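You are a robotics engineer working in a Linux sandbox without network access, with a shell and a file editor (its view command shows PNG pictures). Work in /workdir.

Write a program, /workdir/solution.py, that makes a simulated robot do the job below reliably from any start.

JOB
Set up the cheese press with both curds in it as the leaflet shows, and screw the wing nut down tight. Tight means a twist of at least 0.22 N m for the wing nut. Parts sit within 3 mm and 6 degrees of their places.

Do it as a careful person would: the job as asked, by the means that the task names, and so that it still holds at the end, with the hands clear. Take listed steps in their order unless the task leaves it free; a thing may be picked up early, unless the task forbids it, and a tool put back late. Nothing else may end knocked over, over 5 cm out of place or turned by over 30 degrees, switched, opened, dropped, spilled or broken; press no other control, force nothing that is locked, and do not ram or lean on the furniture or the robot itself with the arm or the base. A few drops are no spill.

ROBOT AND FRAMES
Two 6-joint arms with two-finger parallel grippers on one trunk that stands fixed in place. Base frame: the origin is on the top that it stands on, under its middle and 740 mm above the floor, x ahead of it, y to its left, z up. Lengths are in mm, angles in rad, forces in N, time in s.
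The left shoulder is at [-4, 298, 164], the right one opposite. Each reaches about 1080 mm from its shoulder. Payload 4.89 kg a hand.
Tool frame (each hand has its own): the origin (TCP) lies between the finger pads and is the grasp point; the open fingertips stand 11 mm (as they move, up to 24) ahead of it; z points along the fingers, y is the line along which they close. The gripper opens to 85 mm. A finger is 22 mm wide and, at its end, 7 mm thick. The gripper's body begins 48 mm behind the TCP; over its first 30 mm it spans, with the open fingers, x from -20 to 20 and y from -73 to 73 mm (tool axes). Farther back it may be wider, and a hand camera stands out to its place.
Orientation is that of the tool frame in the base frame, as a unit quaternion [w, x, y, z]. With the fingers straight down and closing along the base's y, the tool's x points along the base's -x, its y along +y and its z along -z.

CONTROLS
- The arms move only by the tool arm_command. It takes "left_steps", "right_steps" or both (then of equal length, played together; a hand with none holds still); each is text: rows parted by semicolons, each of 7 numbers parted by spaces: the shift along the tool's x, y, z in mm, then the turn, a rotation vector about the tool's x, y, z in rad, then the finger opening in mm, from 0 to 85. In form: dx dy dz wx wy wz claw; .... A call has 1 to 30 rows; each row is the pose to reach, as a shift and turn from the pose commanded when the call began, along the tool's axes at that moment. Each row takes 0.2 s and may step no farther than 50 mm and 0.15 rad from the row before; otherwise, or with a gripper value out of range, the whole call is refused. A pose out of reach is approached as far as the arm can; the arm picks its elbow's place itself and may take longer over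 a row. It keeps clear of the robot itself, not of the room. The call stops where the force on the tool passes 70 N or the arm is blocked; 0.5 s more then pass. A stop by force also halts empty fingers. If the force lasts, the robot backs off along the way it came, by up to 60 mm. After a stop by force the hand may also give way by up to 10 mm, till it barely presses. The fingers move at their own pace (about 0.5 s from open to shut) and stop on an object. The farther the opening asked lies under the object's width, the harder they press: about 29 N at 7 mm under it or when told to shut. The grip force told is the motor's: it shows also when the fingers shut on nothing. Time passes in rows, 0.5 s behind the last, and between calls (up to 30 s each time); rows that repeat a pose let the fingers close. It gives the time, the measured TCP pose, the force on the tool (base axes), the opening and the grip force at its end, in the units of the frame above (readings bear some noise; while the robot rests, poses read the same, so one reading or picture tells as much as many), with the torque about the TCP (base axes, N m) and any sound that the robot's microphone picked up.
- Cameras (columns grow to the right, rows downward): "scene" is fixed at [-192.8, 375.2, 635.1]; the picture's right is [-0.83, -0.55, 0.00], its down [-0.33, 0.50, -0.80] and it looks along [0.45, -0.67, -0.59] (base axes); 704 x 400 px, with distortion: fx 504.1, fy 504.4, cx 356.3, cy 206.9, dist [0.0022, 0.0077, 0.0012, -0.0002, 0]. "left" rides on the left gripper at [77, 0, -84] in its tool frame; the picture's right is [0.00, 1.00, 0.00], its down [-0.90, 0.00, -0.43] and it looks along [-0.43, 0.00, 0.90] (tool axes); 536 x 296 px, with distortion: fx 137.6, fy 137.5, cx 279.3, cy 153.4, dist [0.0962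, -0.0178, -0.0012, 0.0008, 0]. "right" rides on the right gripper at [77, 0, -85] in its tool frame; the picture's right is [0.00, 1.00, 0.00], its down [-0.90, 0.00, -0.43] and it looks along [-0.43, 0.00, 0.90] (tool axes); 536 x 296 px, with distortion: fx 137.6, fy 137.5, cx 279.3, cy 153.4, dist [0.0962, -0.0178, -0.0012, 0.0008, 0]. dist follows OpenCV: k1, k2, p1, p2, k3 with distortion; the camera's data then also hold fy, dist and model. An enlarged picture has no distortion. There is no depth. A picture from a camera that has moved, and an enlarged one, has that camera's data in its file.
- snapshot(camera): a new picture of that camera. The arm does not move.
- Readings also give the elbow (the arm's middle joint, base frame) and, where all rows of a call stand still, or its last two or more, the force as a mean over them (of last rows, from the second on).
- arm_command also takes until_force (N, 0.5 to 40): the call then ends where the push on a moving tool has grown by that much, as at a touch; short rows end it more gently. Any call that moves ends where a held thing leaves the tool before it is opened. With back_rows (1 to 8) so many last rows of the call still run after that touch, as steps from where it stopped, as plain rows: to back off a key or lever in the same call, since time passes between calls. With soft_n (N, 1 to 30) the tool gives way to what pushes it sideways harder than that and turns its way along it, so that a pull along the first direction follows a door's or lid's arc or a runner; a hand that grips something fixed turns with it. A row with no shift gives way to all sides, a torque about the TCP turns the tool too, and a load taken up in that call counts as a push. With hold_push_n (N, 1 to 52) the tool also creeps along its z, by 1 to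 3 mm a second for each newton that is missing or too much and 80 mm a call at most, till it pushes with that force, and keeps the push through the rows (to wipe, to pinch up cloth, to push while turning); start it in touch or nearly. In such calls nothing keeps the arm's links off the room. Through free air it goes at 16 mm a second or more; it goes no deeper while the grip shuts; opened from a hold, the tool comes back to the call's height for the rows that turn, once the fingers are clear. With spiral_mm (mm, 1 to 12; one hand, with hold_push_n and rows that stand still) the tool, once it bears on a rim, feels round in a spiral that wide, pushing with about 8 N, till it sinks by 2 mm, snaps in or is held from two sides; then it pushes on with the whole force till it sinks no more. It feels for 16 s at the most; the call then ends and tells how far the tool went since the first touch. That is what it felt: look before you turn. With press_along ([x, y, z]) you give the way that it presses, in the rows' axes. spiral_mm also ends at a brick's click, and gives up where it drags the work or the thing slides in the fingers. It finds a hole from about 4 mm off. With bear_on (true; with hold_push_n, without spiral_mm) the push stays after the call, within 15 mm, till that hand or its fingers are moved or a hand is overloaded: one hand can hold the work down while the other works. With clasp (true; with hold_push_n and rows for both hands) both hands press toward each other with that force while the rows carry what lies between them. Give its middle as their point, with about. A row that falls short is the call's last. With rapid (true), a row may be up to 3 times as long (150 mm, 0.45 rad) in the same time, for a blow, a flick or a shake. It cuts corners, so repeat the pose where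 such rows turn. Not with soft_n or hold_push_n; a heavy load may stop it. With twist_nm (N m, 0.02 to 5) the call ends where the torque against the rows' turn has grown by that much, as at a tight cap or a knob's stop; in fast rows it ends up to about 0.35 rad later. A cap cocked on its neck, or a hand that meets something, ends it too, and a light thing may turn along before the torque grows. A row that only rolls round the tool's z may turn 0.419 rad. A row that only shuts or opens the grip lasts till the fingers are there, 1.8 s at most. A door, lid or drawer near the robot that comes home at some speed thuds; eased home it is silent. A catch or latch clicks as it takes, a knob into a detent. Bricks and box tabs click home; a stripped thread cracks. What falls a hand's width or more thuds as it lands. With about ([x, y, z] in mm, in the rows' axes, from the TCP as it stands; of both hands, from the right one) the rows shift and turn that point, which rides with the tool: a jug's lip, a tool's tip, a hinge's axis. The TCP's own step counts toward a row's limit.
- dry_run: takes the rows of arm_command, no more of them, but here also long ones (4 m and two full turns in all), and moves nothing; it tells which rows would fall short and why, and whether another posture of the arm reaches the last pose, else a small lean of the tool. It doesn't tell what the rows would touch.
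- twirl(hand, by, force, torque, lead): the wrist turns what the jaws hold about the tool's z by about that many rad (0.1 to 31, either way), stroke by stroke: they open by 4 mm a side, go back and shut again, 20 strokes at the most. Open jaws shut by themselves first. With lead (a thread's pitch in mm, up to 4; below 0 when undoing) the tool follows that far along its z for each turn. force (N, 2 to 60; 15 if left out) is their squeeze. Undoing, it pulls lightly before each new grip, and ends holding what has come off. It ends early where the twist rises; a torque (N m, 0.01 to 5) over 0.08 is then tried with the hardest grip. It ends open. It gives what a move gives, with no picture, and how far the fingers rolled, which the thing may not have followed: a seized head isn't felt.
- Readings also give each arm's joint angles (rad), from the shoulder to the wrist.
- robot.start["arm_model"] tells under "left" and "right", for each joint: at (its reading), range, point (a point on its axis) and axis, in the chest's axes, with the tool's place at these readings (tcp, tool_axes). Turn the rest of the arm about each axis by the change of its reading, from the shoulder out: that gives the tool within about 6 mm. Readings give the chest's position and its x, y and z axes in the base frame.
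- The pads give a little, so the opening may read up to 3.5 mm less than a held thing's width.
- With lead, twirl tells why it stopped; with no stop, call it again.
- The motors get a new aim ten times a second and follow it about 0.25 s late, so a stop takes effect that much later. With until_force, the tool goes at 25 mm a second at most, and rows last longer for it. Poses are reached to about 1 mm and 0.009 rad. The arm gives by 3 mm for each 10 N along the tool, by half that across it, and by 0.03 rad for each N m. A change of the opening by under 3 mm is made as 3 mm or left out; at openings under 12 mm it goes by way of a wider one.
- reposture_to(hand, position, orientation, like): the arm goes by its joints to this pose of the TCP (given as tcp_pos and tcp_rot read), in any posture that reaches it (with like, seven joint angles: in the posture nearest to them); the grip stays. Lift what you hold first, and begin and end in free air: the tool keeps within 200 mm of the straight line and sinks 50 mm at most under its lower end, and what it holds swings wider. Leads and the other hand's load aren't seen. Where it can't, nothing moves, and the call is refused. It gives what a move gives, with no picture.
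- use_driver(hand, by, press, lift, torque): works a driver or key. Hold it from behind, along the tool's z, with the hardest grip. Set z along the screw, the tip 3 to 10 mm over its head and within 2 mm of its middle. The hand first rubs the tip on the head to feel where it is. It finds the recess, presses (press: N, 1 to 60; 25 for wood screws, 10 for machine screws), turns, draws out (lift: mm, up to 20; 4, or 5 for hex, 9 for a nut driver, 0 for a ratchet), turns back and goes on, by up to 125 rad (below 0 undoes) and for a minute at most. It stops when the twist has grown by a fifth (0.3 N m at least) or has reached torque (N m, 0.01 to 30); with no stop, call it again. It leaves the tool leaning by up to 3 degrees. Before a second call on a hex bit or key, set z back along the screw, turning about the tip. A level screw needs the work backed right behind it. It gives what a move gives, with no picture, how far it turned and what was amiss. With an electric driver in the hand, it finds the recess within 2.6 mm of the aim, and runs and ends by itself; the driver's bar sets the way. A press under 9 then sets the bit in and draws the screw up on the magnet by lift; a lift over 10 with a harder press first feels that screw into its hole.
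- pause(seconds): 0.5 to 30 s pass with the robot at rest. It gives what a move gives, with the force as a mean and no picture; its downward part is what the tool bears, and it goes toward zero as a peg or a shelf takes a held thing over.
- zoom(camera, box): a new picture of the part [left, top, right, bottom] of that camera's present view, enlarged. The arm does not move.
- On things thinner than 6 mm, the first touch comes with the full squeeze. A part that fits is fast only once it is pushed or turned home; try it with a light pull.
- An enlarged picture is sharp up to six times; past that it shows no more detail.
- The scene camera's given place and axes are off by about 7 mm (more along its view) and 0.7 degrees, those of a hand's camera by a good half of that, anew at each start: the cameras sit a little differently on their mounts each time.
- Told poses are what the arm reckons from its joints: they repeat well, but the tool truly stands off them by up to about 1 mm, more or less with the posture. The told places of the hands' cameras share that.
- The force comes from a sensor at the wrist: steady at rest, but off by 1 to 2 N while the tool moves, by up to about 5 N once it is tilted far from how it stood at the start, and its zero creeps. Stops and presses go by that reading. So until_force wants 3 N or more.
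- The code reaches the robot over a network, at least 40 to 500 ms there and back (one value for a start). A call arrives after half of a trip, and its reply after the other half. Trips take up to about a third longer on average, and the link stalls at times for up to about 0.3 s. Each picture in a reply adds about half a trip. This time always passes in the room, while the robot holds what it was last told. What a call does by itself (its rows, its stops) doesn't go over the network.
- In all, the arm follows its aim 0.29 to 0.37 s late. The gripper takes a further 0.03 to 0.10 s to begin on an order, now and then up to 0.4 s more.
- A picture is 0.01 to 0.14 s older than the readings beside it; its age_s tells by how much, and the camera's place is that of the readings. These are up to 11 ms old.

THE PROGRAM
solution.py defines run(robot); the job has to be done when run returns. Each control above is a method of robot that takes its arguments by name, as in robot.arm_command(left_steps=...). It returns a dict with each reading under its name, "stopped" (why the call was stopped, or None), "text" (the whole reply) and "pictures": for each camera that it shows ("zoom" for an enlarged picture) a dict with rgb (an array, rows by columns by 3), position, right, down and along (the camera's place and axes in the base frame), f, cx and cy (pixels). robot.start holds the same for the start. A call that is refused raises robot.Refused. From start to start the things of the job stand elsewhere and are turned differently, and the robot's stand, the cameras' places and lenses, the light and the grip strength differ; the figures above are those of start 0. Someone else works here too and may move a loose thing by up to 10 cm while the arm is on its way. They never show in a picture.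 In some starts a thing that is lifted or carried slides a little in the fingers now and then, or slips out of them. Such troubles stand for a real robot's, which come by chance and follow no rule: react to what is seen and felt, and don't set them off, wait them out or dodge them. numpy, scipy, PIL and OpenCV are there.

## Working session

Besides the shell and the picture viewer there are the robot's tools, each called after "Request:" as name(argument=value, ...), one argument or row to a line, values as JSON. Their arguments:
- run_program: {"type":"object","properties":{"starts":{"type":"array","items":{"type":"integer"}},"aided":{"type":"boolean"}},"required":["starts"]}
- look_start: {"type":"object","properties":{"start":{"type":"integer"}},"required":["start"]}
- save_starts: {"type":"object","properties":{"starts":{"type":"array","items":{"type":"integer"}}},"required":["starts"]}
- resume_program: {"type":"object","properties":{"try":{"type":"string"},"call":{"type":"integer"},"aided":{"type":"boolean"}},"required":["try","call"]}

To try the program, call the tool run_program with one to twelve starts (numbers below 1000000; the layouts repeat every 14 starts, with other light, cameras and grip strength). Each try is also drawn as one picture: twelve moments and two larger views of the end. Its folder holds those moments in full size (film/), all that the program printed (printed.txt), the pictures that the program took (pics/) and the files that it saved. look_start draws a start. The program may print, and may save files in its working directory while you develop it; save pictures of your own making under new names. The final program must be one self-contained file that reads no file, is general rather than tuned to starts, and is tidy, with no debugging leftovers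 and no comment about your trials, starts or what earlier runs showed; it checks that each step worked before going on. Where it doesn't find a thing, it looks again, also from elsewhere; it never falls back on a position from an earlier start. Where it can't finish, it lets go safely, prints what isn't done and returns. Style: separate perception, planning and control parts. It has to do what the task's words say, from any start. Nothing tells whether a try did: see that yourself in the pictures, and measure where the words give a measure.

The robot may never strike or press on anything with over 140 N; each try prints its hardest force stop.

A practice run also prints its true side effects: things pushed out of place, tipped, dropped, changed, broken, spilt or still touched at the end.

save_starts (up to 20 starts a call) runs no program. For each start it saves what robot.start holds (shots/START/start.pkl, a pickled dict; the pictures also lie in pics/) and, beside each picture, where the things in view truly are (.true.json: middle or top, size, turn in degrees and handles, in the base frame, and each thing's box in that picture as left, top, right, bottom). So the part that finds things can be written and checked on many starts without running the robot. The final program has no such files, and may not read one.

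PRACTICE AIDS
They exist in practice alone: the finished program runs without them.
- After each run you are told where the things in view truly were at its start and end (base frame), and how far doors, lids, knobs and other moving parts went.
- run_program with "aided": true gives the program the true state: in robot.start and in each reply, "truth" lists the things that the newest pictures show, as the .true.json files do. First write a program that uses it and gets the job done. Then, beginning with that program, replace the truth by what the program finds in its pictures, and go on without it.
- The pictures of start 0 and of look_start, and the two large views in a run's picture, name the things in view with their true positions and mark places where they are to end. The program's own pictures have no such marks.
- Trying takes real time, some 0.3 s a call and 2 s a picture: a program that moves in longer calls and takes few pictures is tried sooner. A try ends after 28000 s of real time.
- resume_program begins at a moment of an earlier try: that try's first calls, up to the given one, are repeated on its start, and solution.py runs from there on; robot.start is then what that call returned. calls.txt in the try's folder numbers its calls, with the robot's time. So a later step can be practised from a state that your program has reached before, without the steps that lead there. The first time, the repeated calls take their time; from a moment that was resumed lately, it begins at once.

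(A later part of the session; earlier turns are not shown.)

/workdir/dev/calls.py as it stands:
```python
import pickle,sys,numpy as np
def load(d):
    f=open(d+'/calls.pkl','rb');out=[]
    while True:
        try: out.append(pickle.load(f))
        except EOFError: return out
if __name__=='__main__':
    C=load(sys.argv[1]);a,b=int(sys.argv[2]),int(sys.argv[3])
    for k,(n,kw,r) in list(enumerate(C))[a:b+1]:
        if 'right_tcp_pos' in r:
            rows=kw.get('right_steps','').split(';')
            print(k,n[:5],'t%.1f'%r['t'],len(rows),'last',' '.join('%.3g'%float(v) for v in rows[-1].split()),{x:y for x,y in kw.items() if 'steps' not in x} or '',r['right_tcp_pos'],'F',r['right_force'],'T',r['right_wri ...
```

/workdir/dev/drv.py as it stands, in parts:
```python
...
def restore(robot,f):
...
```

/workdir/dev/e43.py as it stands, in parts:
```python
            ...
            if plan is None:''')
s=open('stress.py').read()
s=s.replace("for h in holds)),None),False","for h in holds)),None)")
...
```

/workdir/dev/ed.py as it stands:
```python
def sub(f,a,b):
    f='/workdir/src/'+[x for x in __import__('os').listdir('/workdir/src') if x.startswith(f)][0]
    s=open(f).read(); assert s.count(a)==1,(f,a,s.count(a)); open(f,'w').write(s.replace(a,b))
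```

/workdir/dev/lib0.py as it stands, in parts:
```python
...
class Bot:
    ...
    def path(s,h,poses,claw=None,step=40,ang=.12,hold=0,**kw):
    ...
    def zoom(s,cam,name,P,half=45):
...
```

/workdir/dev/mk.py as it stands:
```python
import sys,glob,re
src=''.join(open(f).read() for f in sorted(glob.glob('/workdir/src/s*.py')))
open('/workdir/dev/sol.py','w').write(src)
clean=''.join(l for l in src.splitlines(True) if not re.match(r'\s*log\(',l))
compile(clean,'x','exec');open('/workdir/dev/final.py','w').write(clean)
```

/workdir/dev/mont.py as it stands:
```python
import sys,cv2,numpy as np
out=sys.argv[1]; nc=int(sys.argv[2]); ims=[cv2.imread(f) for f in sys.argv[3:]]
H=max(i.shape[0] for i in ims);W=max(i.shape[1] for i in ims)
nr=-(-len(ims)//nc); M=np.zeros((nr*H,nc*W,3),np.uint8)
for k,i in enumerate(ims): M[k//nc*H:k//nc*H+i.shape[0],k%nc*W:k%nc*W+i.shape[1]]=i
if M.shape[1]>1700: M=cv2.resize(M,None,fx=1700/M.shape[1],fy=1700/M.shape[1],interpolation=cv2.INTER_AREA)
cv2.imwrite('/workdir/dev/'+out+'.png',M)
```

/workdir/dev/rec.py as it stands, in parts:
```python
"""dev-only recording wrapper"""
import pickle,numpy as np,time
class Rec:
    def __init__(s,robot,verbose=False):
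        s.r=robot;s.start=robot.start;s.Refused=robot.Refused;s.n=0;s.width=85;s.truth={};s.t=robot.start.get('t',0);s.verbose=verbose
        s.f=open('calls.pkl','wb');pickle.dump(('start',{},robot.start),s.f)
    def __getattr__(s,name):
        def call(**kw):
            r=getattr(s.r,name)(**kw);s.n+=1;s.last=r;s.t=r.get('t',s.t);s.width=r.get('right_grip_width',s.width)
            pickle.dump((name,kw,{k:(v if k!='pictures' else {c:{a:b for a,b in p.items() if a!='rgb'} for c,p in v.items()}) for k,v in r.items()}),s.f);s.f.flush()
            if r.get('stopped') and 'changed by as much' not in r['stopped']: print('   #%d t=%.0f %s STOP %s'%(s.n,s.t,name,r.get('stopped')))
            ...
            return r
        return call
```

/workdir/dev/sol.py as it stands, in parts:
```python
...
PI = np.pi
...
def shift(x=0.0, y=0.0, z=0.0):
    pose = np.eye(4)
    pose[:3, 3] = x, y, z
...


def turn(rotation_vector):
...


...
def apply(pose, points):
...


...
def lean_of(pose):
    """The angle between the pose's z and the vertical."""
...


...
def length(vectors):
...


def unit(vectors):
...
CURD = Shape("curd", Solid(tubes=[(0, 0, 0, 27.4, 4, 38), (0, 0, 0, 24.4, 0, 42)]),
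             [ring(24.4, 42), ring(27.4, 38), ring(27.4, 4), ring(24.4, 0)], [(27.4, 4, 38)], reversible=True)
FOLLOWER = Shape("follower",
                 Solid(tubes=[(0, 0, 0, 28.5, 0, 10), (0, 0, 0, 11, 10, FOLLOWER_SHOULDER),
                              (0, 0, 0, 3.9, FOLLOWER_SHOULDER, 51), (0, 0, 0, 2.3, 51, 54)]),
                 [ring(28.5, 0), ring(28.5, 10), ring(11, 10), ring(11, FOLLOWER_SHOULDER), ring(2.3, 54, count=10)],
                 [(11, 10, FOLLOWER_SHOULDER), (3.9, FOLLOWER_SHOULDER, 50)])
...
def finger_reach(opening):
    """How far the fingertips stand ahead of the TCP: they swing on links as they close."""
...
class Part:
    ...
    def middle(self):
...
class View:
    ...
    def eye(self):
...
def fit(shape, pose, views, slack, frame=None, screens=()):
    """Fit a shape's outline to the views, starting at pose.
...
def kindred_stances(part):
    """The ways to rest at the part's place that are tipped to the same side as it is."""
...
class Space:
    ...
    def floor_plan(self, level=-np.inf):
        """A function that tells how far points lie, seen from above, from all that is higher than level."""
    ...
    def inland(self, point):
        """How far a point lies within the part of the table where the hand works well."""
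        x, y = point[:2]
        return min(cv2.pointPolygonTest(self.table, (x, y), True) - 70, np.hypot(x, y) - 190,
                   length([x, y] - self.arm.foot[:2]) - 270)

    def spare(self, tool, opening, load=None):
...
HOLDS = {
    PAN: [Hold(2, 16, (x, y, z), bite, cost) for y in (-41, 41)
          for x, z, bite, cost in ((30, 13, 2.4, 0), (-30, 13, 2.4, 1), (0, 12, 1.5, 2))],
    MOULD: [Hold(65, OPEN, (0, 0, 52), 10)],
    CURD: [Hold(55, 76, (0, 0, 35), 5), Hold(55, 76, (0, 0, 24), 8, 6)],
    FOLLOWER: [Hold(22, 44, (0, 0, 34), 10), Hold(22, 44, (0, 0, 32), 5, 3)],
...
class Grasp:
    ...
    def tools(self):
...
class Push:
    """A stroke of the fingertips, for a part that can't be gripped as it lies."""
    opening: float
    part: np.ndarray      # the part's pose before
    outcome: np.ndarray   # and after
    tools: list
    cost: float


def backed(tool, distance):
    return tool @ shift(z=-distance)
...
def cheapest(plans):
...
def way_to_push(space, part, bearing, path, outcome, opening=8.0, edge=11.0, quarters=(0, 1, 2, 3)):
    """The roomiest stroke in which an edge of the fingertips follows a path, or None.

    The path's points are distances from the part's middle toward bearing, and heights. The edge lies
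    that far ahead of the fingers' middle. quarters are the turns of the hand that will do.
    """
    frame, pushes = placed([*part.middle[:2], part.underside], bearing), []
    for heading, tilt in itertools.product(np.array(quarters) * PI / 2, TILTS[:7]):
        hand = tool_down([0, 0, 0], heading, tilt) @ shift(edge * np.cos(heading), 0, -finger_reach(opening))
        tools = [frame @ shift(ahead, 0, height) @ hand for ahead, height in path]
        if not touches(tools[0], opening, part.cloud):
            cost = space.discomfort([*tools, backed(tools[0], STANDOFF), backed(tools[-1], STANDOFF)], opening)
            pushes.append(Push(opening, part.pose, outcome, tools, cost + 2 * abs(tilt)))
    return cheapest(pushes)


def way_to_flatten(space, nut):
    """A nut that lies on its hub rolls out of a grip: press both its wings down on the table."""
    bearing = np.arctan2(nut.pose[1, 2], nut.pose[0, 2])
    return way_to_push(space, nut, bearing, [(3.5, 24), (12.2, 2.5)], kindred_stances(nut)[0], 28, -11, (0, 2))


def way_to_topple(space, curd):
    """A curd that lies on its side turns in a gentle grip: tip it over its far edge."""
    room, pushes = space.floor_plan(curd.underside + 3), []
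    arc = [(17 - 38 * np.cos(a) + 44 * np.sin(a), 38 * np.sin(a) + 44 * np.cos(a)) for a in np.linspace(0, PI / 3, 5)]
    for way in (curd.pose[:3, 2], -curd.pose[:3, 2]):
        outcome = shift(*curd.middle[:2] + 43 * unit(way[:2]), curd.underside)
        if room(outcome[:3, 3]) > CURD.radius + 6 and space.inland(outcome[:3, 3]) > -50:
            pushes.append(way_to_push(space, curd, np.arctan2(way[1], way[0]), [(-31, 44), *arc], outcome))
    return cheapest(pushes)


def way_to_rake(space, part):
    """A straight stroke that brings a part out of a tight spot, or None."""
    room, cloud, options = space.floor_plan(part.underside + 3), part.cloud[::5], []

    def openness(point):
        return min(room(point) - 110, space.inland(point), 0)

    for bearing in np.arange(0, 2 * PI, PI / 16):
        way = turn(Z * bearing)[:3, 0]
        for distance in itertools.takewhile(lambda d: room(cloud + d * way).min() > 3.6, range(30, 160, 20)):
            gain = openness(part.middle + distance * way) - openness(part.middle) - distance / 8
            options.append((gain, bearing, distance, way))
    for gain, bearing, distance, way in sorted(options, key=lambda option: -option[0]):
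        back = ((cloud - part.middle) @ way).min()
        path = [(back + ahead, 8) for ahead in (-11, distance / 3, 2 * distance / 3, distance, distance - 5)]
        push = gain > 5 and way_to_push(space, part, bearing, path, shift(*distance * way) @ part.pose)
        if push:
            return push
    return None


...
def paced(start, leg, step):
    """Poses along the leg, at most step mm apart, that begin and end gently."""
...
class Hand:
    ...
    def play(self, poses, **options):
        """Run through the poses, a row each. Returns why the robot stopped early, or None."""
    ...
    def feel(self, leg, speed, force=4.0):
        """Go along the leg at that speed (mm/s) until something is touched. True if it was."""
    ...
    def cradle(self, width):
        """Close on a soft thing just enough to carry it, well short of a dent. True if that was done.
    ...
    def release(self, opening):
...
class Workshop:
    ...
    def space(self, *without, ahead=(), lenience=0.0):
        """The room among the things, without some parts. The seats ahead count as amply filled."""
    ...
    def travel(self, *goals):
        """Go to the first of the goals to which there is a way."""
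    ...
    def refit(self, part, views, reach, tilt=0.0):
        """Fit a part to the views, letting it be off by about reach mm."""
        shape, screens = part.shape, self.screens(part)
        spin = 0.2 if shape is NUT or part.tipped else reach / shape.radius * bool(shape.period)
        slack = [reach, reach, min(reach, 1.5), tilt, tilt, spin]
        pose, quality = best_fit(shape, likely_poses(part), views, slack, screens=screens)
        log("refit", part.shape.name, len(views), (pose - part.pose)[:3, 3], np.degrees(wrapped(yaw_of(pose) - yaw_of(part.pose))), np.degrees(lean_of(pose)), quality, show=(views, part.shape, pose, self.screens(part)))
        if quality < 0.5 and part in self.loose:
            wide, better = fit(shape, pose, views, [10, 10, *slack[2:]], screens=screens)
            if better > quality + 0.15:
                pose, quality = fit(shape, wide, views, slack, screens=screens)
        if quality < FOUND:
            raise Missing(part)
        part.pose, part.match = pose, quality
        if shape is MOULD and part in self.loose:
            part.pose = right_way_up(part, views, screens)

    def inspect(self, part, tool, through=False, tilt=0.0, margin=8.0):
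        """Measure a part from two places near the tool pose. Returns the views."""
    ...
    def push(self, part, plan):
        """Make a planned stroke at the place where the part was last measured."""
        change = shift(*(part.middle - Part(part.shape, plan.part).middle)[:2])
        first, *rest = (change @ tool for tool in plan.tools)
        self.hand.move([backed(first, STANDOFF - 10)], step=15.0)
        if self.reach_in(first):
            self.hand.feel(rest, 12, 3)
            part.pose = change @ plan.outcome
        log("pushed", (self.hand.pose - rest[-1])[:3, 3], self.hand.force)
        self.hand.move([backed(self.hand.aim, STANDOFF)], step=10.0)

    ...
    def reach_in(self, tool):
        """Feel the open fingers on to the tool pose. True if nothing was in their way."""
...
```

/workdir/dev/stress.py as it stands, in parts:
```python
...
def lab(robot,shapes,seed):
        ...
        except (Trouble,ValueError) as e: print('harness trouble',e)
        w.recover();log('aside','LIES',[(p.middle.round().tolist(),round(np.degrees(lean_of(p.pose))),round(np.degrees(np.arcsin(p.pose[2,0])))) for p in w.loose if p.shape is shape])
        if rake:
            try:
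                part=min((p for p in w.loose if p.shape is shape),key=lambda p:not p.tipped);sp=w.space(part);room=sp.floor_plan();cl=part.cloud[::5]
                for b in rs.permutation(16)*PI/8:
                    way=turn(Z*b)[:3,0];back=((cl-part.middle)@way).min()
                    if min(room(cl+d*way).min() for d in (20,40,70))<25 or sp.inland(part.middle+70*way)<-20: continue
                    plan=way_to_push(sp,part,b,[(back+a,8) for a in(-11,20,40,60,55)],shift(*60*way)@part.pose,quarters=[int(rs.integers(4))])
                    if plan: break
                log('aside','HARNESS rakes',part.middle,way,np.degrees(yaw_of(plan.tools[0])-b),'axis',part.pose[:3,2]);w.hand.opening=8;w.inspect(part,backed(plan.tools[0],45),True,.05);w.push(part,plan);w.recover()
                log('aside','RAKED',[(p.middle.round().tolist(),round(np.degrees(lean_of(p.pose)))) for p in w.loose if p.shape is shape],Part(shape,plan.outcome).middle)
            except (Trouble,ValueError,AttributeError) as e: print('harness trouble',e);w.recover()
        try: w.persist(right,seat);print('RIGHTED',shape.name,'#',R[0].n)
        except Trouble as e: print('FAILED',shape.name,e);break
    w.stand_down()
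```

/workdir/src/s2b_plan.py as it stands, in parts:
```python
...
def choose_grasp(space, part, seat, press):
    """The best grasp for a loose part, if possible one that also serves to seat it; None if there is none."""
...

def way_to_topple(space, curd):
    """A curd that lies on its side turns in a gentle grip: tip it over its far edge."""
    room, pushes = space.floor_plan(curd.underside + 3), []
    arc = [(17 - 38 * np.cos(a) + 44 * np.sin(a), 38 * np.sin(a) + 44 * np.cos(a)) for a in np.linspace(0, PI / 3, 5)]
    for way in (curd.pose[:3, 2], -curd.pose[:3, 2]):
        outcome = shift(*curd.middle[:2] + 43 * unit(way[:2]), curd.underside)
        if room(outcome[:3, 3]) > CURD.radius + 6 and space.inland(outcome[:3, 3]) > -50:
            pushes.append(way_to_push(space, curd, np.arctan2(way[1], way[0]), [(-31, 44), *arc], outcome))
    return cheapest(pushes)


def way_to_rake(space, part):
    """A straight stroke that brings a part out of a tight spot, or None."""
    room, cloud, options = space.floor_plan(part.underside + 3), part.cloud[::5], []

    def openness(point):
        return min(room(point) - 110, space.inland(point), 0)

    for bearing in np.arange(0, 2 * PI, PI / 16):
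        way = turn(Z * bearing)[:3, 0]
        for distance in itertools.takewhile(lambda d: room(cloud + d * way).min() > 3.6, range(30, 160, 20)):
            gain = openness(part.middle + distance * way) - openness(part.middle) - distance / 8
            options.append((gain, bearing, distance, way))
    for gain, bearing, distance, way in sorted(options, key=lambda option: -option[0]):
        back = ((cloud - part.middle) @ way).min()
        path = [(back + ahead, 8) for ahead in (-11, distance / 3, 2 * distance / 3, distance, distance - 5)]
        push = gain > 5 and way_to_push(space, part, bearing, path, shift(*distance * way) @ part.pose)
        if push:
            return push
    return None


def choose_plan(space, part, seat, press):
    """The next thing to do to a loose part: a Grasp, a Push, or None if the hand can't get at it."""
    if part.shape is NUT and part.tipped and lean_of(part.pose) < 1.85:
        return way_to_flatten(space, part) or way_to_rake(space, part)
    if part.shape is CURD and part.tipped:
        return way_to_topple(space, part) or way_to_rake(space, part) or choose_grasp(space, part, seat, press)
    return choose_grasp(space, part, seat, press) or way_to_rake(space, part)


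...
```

```bash
cd /workdir/dev; grep "stock" ../runs/034_start3/log.txt | sed -n 5,6p | grep -o "^\[#[0-9]*\]\|('cheese mould'[^)]*)" | tr '\n' ' '; echo; python3 calls.py ../runs/034_start3 229 237 | cut -c1-170;  grep "stock" ../runs/034_start2/log.txt | sed -n 3p | grep -o "^\[#[0-9]*\]\|('wing nut'[^)]*)"; grep "refit wing nut" ../runs/034_start2/log.txt ../runs/034_start6/log.txt | cut -c1-120; python3 mont.py out 1 ../runs/034_start3/v237*.jpg ../runs/034_start2/v111*.jpg
```

```text
[#267] ('cheese mould', [171.0, -32.0, 31.0], 0) ('cheese mould', [239.0, 106.0, 31.0], 0) [#329] ('cheese mould', [200.0, -39.0, 31.0], 0) ('cheese mould', [239.0, 106.0, 31.0], 0) 
230 arm_c t567.1 4 last 2.93 -0.664 3.05 0 0 0 57  [228.1, -42.3, 77.0] F [-0.1, 0.7, 1.3] T [-0.09, 0.11, 0.0] w 63.6 19.1 
231 arm_c t570.2 11 last 7.53 -1.7 7.83 0 0 0 57 {'until_force': 3} [228.4, -42.2, 66.6] F [0.5, 1.2, 2.6] T [-0.09, 0.03, -0.04] w 63.6 18.1 
232 arm_c t571.7 2 last 0 0 0 0 0 0 77  [228.4, -42.2, 66.6] F [0.0, 1.1, 1.1] T [-0.1, 0.06, -0.03] w 76.8 0.1 
233 arm_c t573.9 6 last -20.5 4.65 -21.4 0 0 0 77  [228.3, -42.2, 96.2] F [0.1, 1.1, 0.8] T [-0.08, 0.05, -0.05] w 76.8 0.0 
234 arm_c t577.7 11 last -58.4 -33.7 36.6 -0.00042 0.785 -0.423 85  [301.2, -64.6, 104.9] F [0.0, 0.4, 0.2] T [-0.06, -0.01, 0.0] w 84.7 0.0 
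236 arm_c t580.3 6 last 69.9 75.1 0.0307 1e-05 2e-05 -2e-05 85  [201.3, -39.3, 104.9] F [0.3, 0.1, 0.2] T [-0.02, 0.03, 0.01] w 84.7 0.1 
[#140]
('wing nut', [256.0, -162.0, 11.0], 0)
../runs/034_start2/log.txt:[#47] refit wing nut 2 [ 0.73 -0.04 -1.29] -0.20 0.00 0.73
../runs/034_start2/log.txt:[#92] refit wing nut 2 [-0.09  1.2  -0.81] -1.26 122.67 0.62
../runs/034_start2/log.txt:[#111] refit wing nut 2 [-0.67 -1.07  0.68] -34.59 0.00 0.14
../runs/034_start2/log.txt:[#144] refit wing nut 2 [-0.11  0.   -0.37] 0.06 0.00 0.72
../runs/034_start2/log.txt:[#160] refit wing nut 2 [-0.31  1.23 -0.47] -0.26 0.00 0.73
../runs/034_start2/log.txt:[#206] refit wing nut 2 [0.42 0.53 0.1 ] -0.10 122.73 0.65
../runs/034_start2/log.txt:[#244] refit wing nut 2 [-0.34  0.92 -1.92] 0.03 91.00 0.61
../runs/034_start2/log.txt:[#252] refit wing nut 2 [-2.56  5.21 -1.36] 0.05 122.73 0.64
../runs/034_start2/log.txt:[#271] refit wing nut 2 [-2.98  6.05 -0.94] 4.52 0.00 0.23
../runs/034_start2/log.txt:[#275] refit wing nut 2 [-0.03 -0.01 -0.51] 0.08 0.00 0.73
../runs/034_start2/log.txt:[#291] refit wing nut 2 [-0.39  1.25 -0.31] -0.07 0.00 0.74
../runs/034_start2/log.txt:[#337] refit wing nut 2 [-0.52  0.51 -1.78] -0.17 91.93 0.63
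../runs/034_start2/log.txt:[#345] refit wing nut 2 [-2.23  5.73 -0.73] -1.00 122.57 0.61
../runs/034_start2/log.txt:[#364] refit wing nut 2 [-2.18  6.85 -0.66] 2.24 0.00 0.22
../runs/034_start2/log.txt:[#368] refit wing nut 2 [-0.07  0.08 -0.48] 0.09 0.00 0.71
../runs/034_start6/log.txt:[#216] refit wing nut 2 [ 0.52  0.29 -0.85] 1.76 0.00 0.63
../runs/034_start6/log.txt:[#284] refit wing nut 2 [ 0.57  0.1  -1.74] -0.71 91.94 0.62
../runs/034_start6/log.txt:[#288] refit wing nut 2 [-0.18 -0.12 -2.38] -0.56 90.49 0.59
../runs/034_start6/log.txt:[#296] refit wing nut 2 [-1.56  5.   -1.68] 0.53 122.47 0.60
../runs/034_start6/log.txt:[#314] refit wing nut 2 [-6.16  4.05 -0.51] 0.26 0.00 0.70
```

View /workdir/dev/out.png

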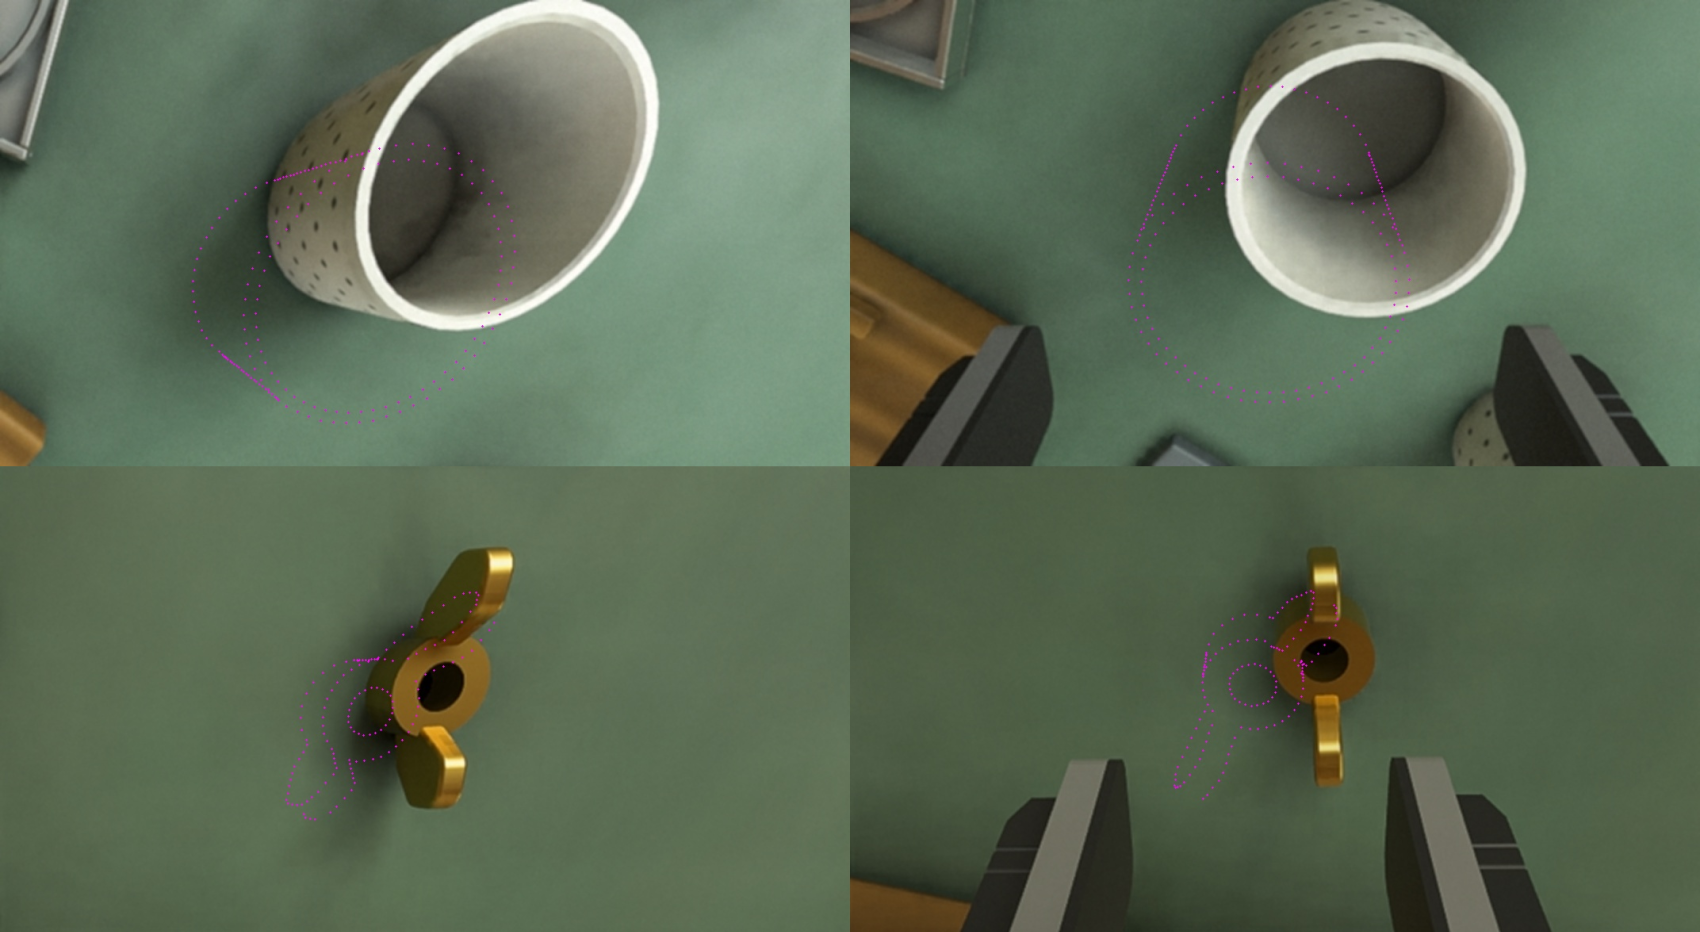

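```bash
cd /workdir/dev; cat > e44.py <<'E'
from ed import sub
sub('s4','''        if quality < 0.5 and part in self.loose:
            wide, better = fit(shape, pose, views, [10, 10, *slack[2:]], screens=screens)
            if better > quality + 0.15:
                pose, quality = fit(shape, wide, views, slack, screens=screens)
''','''        for wider in (10, 20):
            if quality < 0.5 and part in self.loose:
                rough, _ = fit(shape, part.pose, views, [wider, wider, *slack[2:]], screens=screens)
                far, better = fit(shape, rough, views, slack, screens=screens)
                if better > quality + 0.15:
                    pose, quality = far, better
''')
sub('s2b','''        return min(cv2.pointPolygonTest(self.table, (x, y), True) - 70, np.hypot(x, y) - 190,
                   length([x, y] - self.arm.foot[:2]) - 270)
''','''        reach, behind_mast = length([x, y] - self.arm.foot[:2]), 120 + 0.4 * max(y, 0) - x
        return min(cv2.pointPolygonTest(self.table, (x, y), True) - 70, np.hypot(x, y) - 190,
                   reach - 270, 700 - reach, -behind_mast)
''')
sub('s2b','''    tools: list
    cost: float

''','''    tools: list
    cost: float
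    width: float = 0.0    # if given, the fingers close lightly on the part, which is so wide

''')
sub('s2b','''    The path's points are distances from the part's middle toward bearing, and heights. The edge lies
    that far ahead of the fingers' middle. quarters are the turns of the hand that will do.
''','''    The path's poses count from under the part's middle, with x toward bearing. The edge lies that
    far ahead of the fingers' middle. quarters are the turns of the hand that will do.
''')
sub('s2b','''[frame @ shift(ahead, 0, height) @ hand for ahead, height in path]''','''[frame @ pose @ hand for pose in path]''')
sub('s2b','''            pushes.append(Push(opening, part.pose, outcome, tools, cost + 2 * abs(tilt)))''',
'''            pushes.append(Push(opening, part.pose, outcome, tools, cost + max(PI - lean_of(tool) for tool in tools)))''')
sub('s2b','''    return way_to_push(space, nut, bearing, [(3.5, 24), (12.2, 2.5)], kindred_stances(nut)[0], 28, -11, (0, 2))
''','''    outcome = shift(*6 * nut.pose[:2, 2]) @ kindred_stances(nut)[0]
    return way_to_push(space, nut, bearing, [shift(3.5, 0, 24), shift(12.2, 0, 2.5)], outcome, 28, -11, (0, 2))
''')
sub('s2b','''    """A curd that lies on its side turns in a gentle grip: tip it over its far edge."""
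    room, pushes = space.floor_plan(curd.underside + 3), []
    arc = [(17 - 38 * np.cos(a) + 44 * np.sin(a), 38 * np.sin(a) + 44 * np.cos(a)) for a in np.linspace(0, PI / 3, 5)]
''','''    """A lying curd turns in a gentle grip when it is lifted: hold it near one end and roll it over its far edge."""
    room, pushes = space.floor_plan(curd.underside + 3), []
    arc = [shift(17, 0, 2 * angle) @ turn(Y * angle) @ shift(-28, 0, 24) for angle in np.linspace(0, PI / 3, 5)]
''')
sub('s2b','''            pushes.append(way_to_push(space, curd, np.arctan2(way[1], way[0]), [(-31, 44), *arc], outcome))
    return cheapest(pushes)''','''            pushes.append(way_to_push(space, curd, np.arctan2(way[1], way[0]), arc, outcome, 70, 0, (0, 2)))
    return cheapest(replace(push, width=HOLDS[CURD][0].width) for push in pushes if push)''')
sub('s2b','''        path = [(back + ahead, 8) for ahead in''','''        path = [shift(back + ahead, 0, 8) for ahead in''')
sub('s2b','''outcome = shift(*curd.middle[:2] + 43 * unit(way[:2]), curd.underside)''','''outcome = shift(*curd.middle[:2] + 50 * unit(way[:2]), curd.underside)''')
sub('s2b','''        if room(outcome[:3, 3]) > CURD.radius + 6 and space.inland(outcome[:3, 3]) > -50:''','''        if room(outcome[:3, 3]) > CURD.radius + 3 and space.inland(outcome[:3, 3]) > -50:''')
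sub('s4','''        if self.reach_in(first):
            self.hand.feel(rest, 12, 3)
            part.pose = change @ plan.outcome
''','''        if self.reach_in(first) and (not plan.width or self.hand.cradle(plan.width)):
            self.hand.feel(rest, 12, 5)
            part.pose = change @ plan.outcome
        self.hand.release(plan.opening)
''')
s=open('stress.py').read()
s=s.replace("[(back+a,8) for a in(-11,20,40,60,55)]","[shift(back+a,0,8) for a in(-11,20,40,60,55)]")
open('stress.py','w').write(s)
E
python3 e44.py; python3 mk.py;  export OMP_NUM_THREADS=1;  (timeout 500 python3 u12.py 5 16 curd > /tmp/a.txt & timeout 500 python3 u12.py 6 10 foll > /tmp/b.txt; wait); sed 's/ ; skim//g; s/aside PUSH wing nut 28 2/FLAT/g; s/aside PUSH [a-z ]*8.00 5/RAKE/g; s/aside //g' /tmp/a.txt /tmp/b.txt | cut -c1-220
```

```text
curd 38 [580.  15.] gap 63 foot 678 ok 11s | b8 c6 a0.0 71.62 10.27 False ;  34.38
curd 9 [361. 105.] gap 44 foot 605 ok 10s | RAKE 0.00  ; PUSH curd 70 5 37.24 
curd 11 [526.  46.] gap 23 foot 659 ok 7s | RAKE 14.32  ; b5 c0.0 a0.0 45.84 2.64 False ;  0.00
curd 11 [501.  71.] gap 18 foot 660 ok 11s | RAKE 14.32  ; b5 c0.0 a0.0 71.62 3.22 False ;  34.38
curd 40 [162.  35.] gap 155 foot 466 ok 39s | spring False True ;  0.00 ; b5 c0.0 a0.0 37.24 2.49 False ;  0.00
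curd 32 [454. -82.] gap 47 foot 519 ok 5s | PUSH curd 70 5 14.32 
curd 11 [411.  98.] gap 39 foot 626 ok 6s | RAKE 0.00  ; b5 c0.0 a0.0 45.84 3.37 False ;  0.00
curd 40 [226. 108.] gap 78 foot 553 ok 37s | spring False True ;  0.00 ; b5 c0.0 a0.0 71.62 3.00 False ;  34.38
curd 29 [292. -32.] gap 11 foot 452 ok 3s | PUSH curd 70 5 37.24 
curd 28 [561.  77.] gap 67 foot 706 ok 10s | b5 c0.0 a0.0 71.62 3.57 False ;  34.38
curd 31 [272.  27.] gap 14 foot 495 ok 5s | PUSH curd 70 5 37.24 
curd 32 [417. -95.] gap 48 foot 483 ok 5s | PUSH curd 70 5 25.78 
curd 33 [302. -87.] gap 23 foot 412 ok 14s | b5 c0.0 a0.0 45.84 3.74 False ;  0.00
curd 28 [521.   6.] gap 14 foot 628 ok 10s | b5 c0.0 a0.0 45.84 2.87 False ;  0.00
curd 36 [275.  86.] gap 54 foot 550 ok 4s | PUSH curd 70 5 14.32 
curd 31 [274. -26.] gap 19 foot 448 ok 5s | PUSH curd 70 5 25.78 
foll 34 [  37. -270.] gap 239 foot 152 ok 14s | b10 c0.0 a0.0 89.95 4.59 False ;  40.11
foll 38 [ 181. -234.] gap 150 foot 222 ok 5s | b10 c0.0 a0.0 89.95 4.64 False ;  40.11
foll 36 [ 205. -322.] gap 115 foot 175 ok 14s | RAKE 25.78  ; b10 c0.0 a0.0 114.59 5.18 False ;  117.23 ; b10 c0.0 a0.0 89.95 5.06 False ;  40.11
foll 32 [ 287. -453.] gap 36 foot 229 ok 6s | b5 c3 a0.0 89.95 8.94 False ;  40.11
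foll 31 [ 258. -357.] gap 37 foot 208 ok 6s | b5 c3 a0.0 80.21 7.25 False ;  40.11
foll 34 [ 180. -218.] gap 117 foot 235 ok 18s | RAKE 25.78  ; b10 c0.0 a0.0 114.59 5.01 False ;  117.23 ; b10 c0.0 a0.0 89.95 4.64 False ;  40.11
foll 36 [ 319. -396.] gap 17 foot 260 ok 6s | b10 c0.0 a0.0 89.95 4.82 False ;  40.11
foll 35 [ 214. -443.] gap 79 foot 156 ok 10s | b5 c3 a0.0 71.62 7.57 False ;  40.11
foll 30 [ 267. -302.] gap 10 foot 238 ok 10s | b10 c0.0 a0.0 114.59 5.45 False ;  117.23 ; b10 c0.0 a0.0 89.95 4.75 False ;  40.11
foll 29 [  70. -223.] gap 170 foot 197 ok 15s | RAKE 25.78  ; b10 c0.0 a0.0 114.59 4.97 False ;  117.23 ; b10 c0.0 a0.0 89.95 4.77 False ;  40.11
```

```bash
cd /workdir/dev; cat > e45.py <<'E'
from ed import sub
import re
s=open('/workdir/src/s2b_plan.py').read()
a=s.index('def way_to_topple');b=s.index('def way_to_rake')
s=s[:a]+'''def way_to_roll(space, curd):
    """A lying curd swings in a gentle grip if it is lifted: hold it near one end and roll it up on its other edge."""
    arc = [shift(17 - 40 * a, 0, 2 * a) @ turn(Y * a) @ shift(-28, 0, 24) for a in np.linspace(0, PI / 3, 5)]
    bearing, outcome = np.arctan2(curd.pose[1, 2], curd.pose[0, 2]), shift(*curd.middle[:2], curd.underside)
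    push = cheapest(way_to_push(space, curd, bearing + end, arc, outcome, 70, 0, (0, 2)) for end in (0, PI))
    return push and replace(push, width=HOLDS[CURD][0].width)


'''+s[b:]
s=s.replace('way_to_topple','way_to_roll')
open('/workdir/src/s2b_plan.py','w').write(s)
E
python3 e45.py; python3 mk.py;  export OMP_NUM_THREADS=1;  (timeout 500 python3 u12.py 5 16 curd > /tmp/a.txt & timeout 500 python3 u12.py 6 16 curd > /tmp/b.txt; wait); sed 's/ ; skim//g; s/aside PUSH wing nut 28 2/FLAT/g; s/aside PUSH [a-z ]*8.00 5/RAKE/g; s/aside //g' /tmp/a.txt /tmp/b.txt | cut -c1-220
```

```text
curd 38 [580.  15.] gap 63 foot 678 ok 9s | b8 c6 a0.0 71.62 10.27 False ;  34.38
curd 9 [361. 105.] gap 44 foot 605 ok 5s | RAKE 0.00  ; PUSH curd 70 5 37.24 
curd 11 [526.  46.] gap 23 foot 659 ok 6s | RAKE 14.32  ; b5 c0.0 a0.0 45.84 2.64 False ;  0.00
curd 11 [501.  71.] gap 18 foot 660 ok 9s | RAKE 14.32  ; b5 c0.0 a0.0 71.62 3.22 False ;  34.38
curd 40 [162.  35.] gap 155 foot 466 ok 31s | spring False True ;  0.00 ; b5 c0.0 a0.0 37.24 2.49 False ;  0.00
curd 32 [454. -82.] gap 47 foot 519 ok 5s | PUSH curd 70 5 37.24 
curd 11 [411.  98.] gap 39 foot 626 ok 4s | PUSH curd 70 5 37.24 
curd 40 [226. 108.] gap 78 foot 553 ok 34s | spring False True ;  0.00 ; b5 c0.0 a0.0 71.62 3.00 False ;  34.38
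curd 29 [292. -32.] gap 11 foot 452 ok 4s | PUSH curd 70 5 25.78 
curd 28 [561.  77.] gap 67 foot 706 ok 10s | b5 c0.0 a0.0 71.62 3.57 False ;  34.38
curd 31 [272.  27.] gap 14 foot 495 ok 5s | PUSH curd 70 5 25.78 
curd 32 [417. -95.] gap 48 foot 483 ok 4s | PUSH curd 70 5 25.78 
curd 33 [302. -87.] gap 23 foot 412 ok 4s | PUSH curd 70 5 37.24 
curd 28 [521.   6.] gap 14 foot 628 ok 9s | b5 c0.0 a0.0 45.84 2.87 False ;  0.00
curd 36 [275.  86.] gap 54 foot 550 ok 4s | PUSH curd 70 5 37.24 
curd 31 [274. -26.] gap 19 foot 448 ok 5s | PUSH curd 70 5 25.78 
curd 34 [241. -19.] gap 46 foot 440 ok 12s | PUSH curd 70 5 25.78 
curd 38 [566. -11.] gap 40 foot 651 ok 7s | b5 c0.0 a0.0 45.84 3.14 False ;  0.00
curd 36 [219.  87.] gap 96 foot 531 ok 4s | PUSH curd 70 5 25.78 
curd 32 [ 556. -155.] gap 53 foot 562 ok 6s | b5 c0.0 a0.0 80.21 3.51 False ;  34.38
curd 41 [518.  44.] gap 20 foot 652 ok 8s | RAKE 0.00  ; b5 c0.0 a0.0 45.84 3.47 False ;  0.00
curd 29 [ 299. -171.] gap 16 foot 345 ok 15s | b5 c0.0 a0.0 45.84 2.62 False ;  0.00
curd 9 [468.  89.] gap 39 foot 652 FAIL the hand can't get at the curd 3s | RAKE 14.32 
curd 11 [496.  99.] gap 51 foot 678 ok 10s | RAKE 0.00  ; b5 c0.0 a0.0 71.62 3.53 False ;  34.38
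curd 40 [300.  15.] gap 10 foot 497 ok 29s | spring False True ;  0.00 ; PUSH curd 70 5 25.78 
curd 28 [557.  49.] gap 51 foot 683 FAIL the hand can't get at the curd 4s | RAKE 14.32 
curd 38 [558.  -8.] gap 42 foot 646 ok 7s | b5 c0.0 a0.0 45.84 2.68 False ;  0.00
curd 33 [360.  72.] gap 9 foot 576 ok 4s | PUSH curd 70 5 14.32 
curd 33 [ 305. -117.] gap 15 foot 390 ok 20s | b5 c0.0 a0.0 71.62 3.86 False ;  34.38
curd 30 [517.  40.] gap 15 foot 648 FAIL the hand can't get at the curd 7s | RAKE 14.32 
curd 31 [274. -40.] gap 15 foot 436 ok 5s | PUSH curd 70 5 25.78 
curd 35 [441.   7.] gap 48 foot 572 ok 6s | b5 c0.0 a0.0 80.21 3.49 False ;  34.38
```

```bash
cd /workdir/dev; cat > ../solution.py <<'E'
import sys,os; sys.path.insert(0,'/workdir/dev')
from drv import *
import drv
def run(robot):
    R[0]=Rec(robot);R[0].n=92;import glob
    w=restore(R[0],glob.glob('/workdir/runs/034_start5/state_092_stock.pkl')[0]);drv.save=lambda *a:None
    curd=[p for p in w.loose if p.shape is CURD and p.tipped][0]
    def tr():
        r=robot.zoom(camera='right',box=[130,60,430,226])
        return [t['centre'] for t in r['truth'] if t['name']=='curd' and t['centre'][0]<400]
    b=np.arctan2(curd.pose[1,2],curd.pose[0,2])
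    def mk(): return cheapest(way_to_push(w.space(curd),curd,b+e,[shift(-13,0,24),shift(-13,0,44)],np.eye(4),70,0,(0,2)) for e in(0,PI))
    plan=mk();w.hand.opening=70
    w.inspect(curd,backed(plan.tools[0],45),True);plan=mk()
    w.travel(backed(plan.tools[0],45));w.reach_in(plan.tools[0]);print('start',tr(),curd.middle,w.hand.cradle(55),w.hand.width,w.hand.squeeze,np.degrees(lean_of(w.hand.pose)))
    for p in paced(plan.tools[0],plan.tools[1:],3.0):
        w.hand.play([p,p]);print(apply(w.hand.pose,[0,0,finger_reach(50)]).round(1),tr())
    w.hand.release(70);print(tr())
E
```

```text
(no output)
```

Request:
resume_program(
  try="034_start5",
  call=92,
  aided=true,
)

```text
start 5: the program ran to its end; ended at 216 s after 25 calls; force stops 0; side effects: none; picture: runs/036_start5/film.png
truly, at the start (base frame, mm): press base middle [396.0, -180.0, 90.0], turned -101.0 degrees; whey pan middle [180.0, -189.0, 8.0], turned 161.0 degrees; cheese mould middle [184.0, 4.0, 31.0], turned -21.0 degrees; curd middle [445.0, 111.0, 21.0], turned 100.0 degrees; follower middle [270.0, -346.0, 27.0], turned 1.0 degrees; cheese mould middle [182.0, 109.0, 31.0], turned 72.0 degrees; curd middle [366.0, 8.0, 29.0], turned 6.0 degrees; follower middle [182.0, -347.0, 27.0], turned -8.0 degrees; crossbar middle [329.0, -432.0, 8.0], turned -5.0 degrees; spring middle [350.0, -327.0, 15.0], turned 135.0 degrees; washer middle [460.0, -366.0, 22.0], turned -109.0 degrees; wing nut middle [208.0, -471.0, 11.0], turned -31.0 degrees; airlock middle [423.0, 215.0, 43.0], turned -90.0 degrees; cider flagons leaflet middle [612.0, 385.0, 133.0], turned -90.0 degrees; cheese pressing frame leaflet middle [606.0, -222.0, 133.0], turned -90.0 degrees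; peg block middle [436.0, -357.0, 13.0], turned -19.0 degrees
truly, at the end (base frame, mm): press base middle [396.0, -180.0, 90.0], turned -101.0 degrees; whey pan middle [180.0, -189.0, 8.0], turned 161.0 degrees; cheese mould middle [184.0, 4.0, 31.0], turned -21.0 degrees; curd middle [445.0, 111.0, 21.0], turned 100.0 degrees; follower middle [270.0, -346.0, 27.0], turned 1.0 degrees; cheese mould middle [182.0, 109.0, 31.0], turned 72.0 degrees; curd middle [258.0, -97.0, 21.0], turned -57.0 degrees; follower middle [182.0, -347.0, 27.0], turned -8.0 degrees; crossbar middle [329.0, -432.0, 8.0], turned -5.0 degrees; spring middle [350.0, -327.0, 15.0], turned 135.0 degrees; washer middle [460.0, -366.0, 22.0], turned -109.0 degrees; wing nut middle [208.0, -471.0, 11.0], turned -31.0 degrees; curd slate middle [398.0, -7.0, 4.0], turned -90.0 degrees; peg block middle [436.0, -357.0, 13.0], turned -19.0 degrees; cheese pressing frame leaflet middle [606.0, -222.0, 133.0], turned -90.0 degrees; airlock stand middle [368.0, 215.0, 15.0], turned -90.0 degrees
[#96] refit curd 2 [ 0.29 -0.61 -1.35] -0.40 90.00 0.75
start [[279.0, -101.0, 27.0]] [ 277.82 -101.2    26.38] True 50.4 2.7 179.7707828024575
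[ 290.2 -104.2   20.3] [[278.0, -101.0, 28.0]]
[ 290.1 -104.1   23.5] [[278.0, -101.0, 29.0]]
[ 290.1 -104.3   26.5] [[277.0, -101.0, 31.0]]
[ 290.5 -103.4   29.7] [[278.0, -101.0, 31.0]]
[ 290.6 -103.3   32.4] [[278.0, -101.0, 32.0]]
   #105 t=211 arm_command STOP stopped in row 2 (right hand): the held thing left the tool; the commanded pose is now the measured one
[ 290.3 -104.2   35.7] [[279.0, -102.0, 32.0]]
[ 290.1 -104.1   37.5] [[280.0, -102.0, 32.0]]
[[258.0, -97.0, 21.0]]
```

```bash
cd /workdir/dev; cat > e46.py <<'E'
from ed import sub
s=open('/workdir/src/s2b_plan.py').read()
a=s.index('def way_to_roll');b=s.index('def way_to_rake')
s=s[:a]+'''def way_to_roll(space, curd):
    """A lying curd swings in a gentle grip: raise one end till it falls on the other, with what turn there is room for."""
    for angle, sign in itertools.product((PI / 3, PI / 6, 0), (1, -1)):
        way = sign * curd.pose[:2, 2]
        path = [shift(-12, 0, 24 + 18 * share) @ turn(Y * angle * share) for share in np.linspace(0, 1, 5)]
        outcome = shift(*curd.middle[:2] + 14 * way, curd.underside)
        push = way_to_push(space, curd, np.arctan2(way[1], way[0]), path, outcome, 70, 0, (0, 2))
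        if push:
            return replace(push, width=HOLDS[CURD][0].width)
    return None


'''+s[b:]
open('/workdir/src/s2b_plan.py','w').write(s)
sub('s2b','''    if part.shape is CURD and part.tipped:
        return way_to_roll(space, part) or way_to_rake(space, part) or choose_grasp(space, part, seat, press)
    return choose_grasp(space, part, seat, press) or way_to_rake(space, part)
''','''    roll = part.shape is CURD and part.tipped and way_to_roll(space, part)
    return roll or choose_grasp(space, part, seat, press) or way_to_rake(space, part)
''')
E
python3 e46.py; python3 mk.py;  export OMP_NUM_THREADS=1;  (timeout 500 python3 u12.py 5 16 curd > /tmp/a.txt & timeout 500 python3 u12.py 6 16 curd > /tmp/b.txt; wait); sed 's/ ; skim//g; s/aside PUSH wing nut 28 2/FLAT/g; s/aside PUSH [a-z ]*8.00 5/RAKE/g; s/aside //g' /tmp/a.txt /tmp/b.txt | cut -c1-120;  cat > ../solution.py <<'E'
import sys,os; sys.path.insert(0,'/workdir/dev')
from stress import *
def run(robot):
    n=int(os.getcwd().split('start')[-1])
    sets={5:[CURD,[CURD],CURD,CURD],3:[[FOLLOWER],FOLLOWER,CURD]}
    lab(robot,sets[n],n)
E
```

```text
curd 38 [580.  15.] gap 63 foot 678 ok 5s | PUSH curd 70 5 14.32  ; b5 c0.0 a0.0 25.78 2.09 True
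curd 9 [361. 105.] gap 44 foot 605 ok 3s | PUSH curd 70 5 25.78 
curd 11 [526.  46.] gap 23 foot 659 ok 4s | PUSH curd 70 5 14.32 
curd 11 [501.  71.] gap 18 foot 660 ok 3s | PUSH curd 70 5 14.32 
curd 40 [162.  35.] gap 155 foot 466 ok 26s | spring False True ;  0.00 ; PUSH curd 70 5 25.78  ; b5 c0.0 a0.0 14.32 1.5
curd 32 [454. -82.] gap 47 foot 519 ok 4s | PUSH curd 70 5 37.24 
curd 11 [411.  98.] gap 39 foot 626 ok 3s | PUSH curd 70 5 37.24 
curd 40 [226. 108.] gap 78 foot 553 ok 25s | spring False True ;  0.00 ; PUSH curd 70 5 14.32 
curd 29 [292. -32.] gap 11 foot 452 ok 3s | PUSH curd 70 5 25.78 
curd 28 [561.  77.] gap 67 foot 706 ok 4s | PUSH curd 70 5 25.78  ; b5 c0.0 a0.0 14.32 1.39 True
curd 31 [272.  27.] gap 14 foot 495 ok 4s | PUSH curd 70 5 25.78 
curd 32 [417. -95.] gap 48 foot 483 ok 4s | PUSH curd 70 5 25.78 
curd 33 [302. -87.] gap 23 foot 412 ok 4s | PUSH curd 70 5 37.24 
curd 28 [521.   6.] gap 14 foot 628 ok 4s | PUSH curd 70 5 25.78  ; b5 c0.0 a0.0 14.32 1.63 True
curd 36 [275.  86.] gap 54 foot 550 ok 3s | PUSH curd 70 5 14.32 
curd 31 [274. -26.] gap 19 foot 448 ok 4s | PUSH curd 70 5 25.78 
curd 34 [241. -19.] gap 46 foot 440 ok 10s | PUSH curd 70 5 25.78 
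curd 38 [566. -11.] gap 40 foot 651 ok 5s | PUSH curd 70 5 25.78  ; b5 c0.0 a0.0 25.78 2.24 True
curd 36 [219.  87.] gap 96 foot 531 ok 4s | PUSH curd 70 5 25.78 
curd 32 [ 556. -155.] gap 53 foot 562 ok 5s | PUSH curd 70 5 0.00 
curd 41 [518.  44.] gap 20 foot 652 ok 3s | PUSH curd 70 5 0.00 
curd 29 [ 299. -171.] gap 16 foot 345 ok 4s | PUSH curd 70 5 25.78 
curd 9 [468.  89.] gap 39 foot 652 ok 3s | PUSH curd 70 5 0.00 
curd 11 [496.  99.] gap 51 foot 678 ok 3s | PUSH curd 70 5 0.00 
curd 40 [300.  15.] gap 10 foot 497 ok 26s | spring False True ;  0.00 ; PUSH curd 70 5 25.78 
curd 28 [557.  49.] gap 51 foot 683 FAIL the hand can't get at the curd 5s | RAKE 14.32 
curd 38 [558.  -8.] gap 42 foot 646 ok 4s | PUSH curd 70 5 25.78  ; b5 c0.0 a0.0 14.32 1.34 True
curd 33 [360.  72.] gap 9 foot 576 ok 3s | PUSH curd 70 5 37.24 
curd 33 [ 305. -117.] gap 15 foot 390 ok 3s | PUSH curd 70 5 25.78 
curd 30 [517.  40.] gap 15 foot 648 ok 4s | PUSH curd 70 5 14.32  ; b5 c0.0 a0.0 14.32 1.49 True
curd 31 [274. -40.] gap 15 foot 436 ok 4s | PUSH curd 70 5 25.78 
curd 35 [441.   7.] gap 48 foot 572 ok 4s | PUSH curd 70 5 14.32 
```

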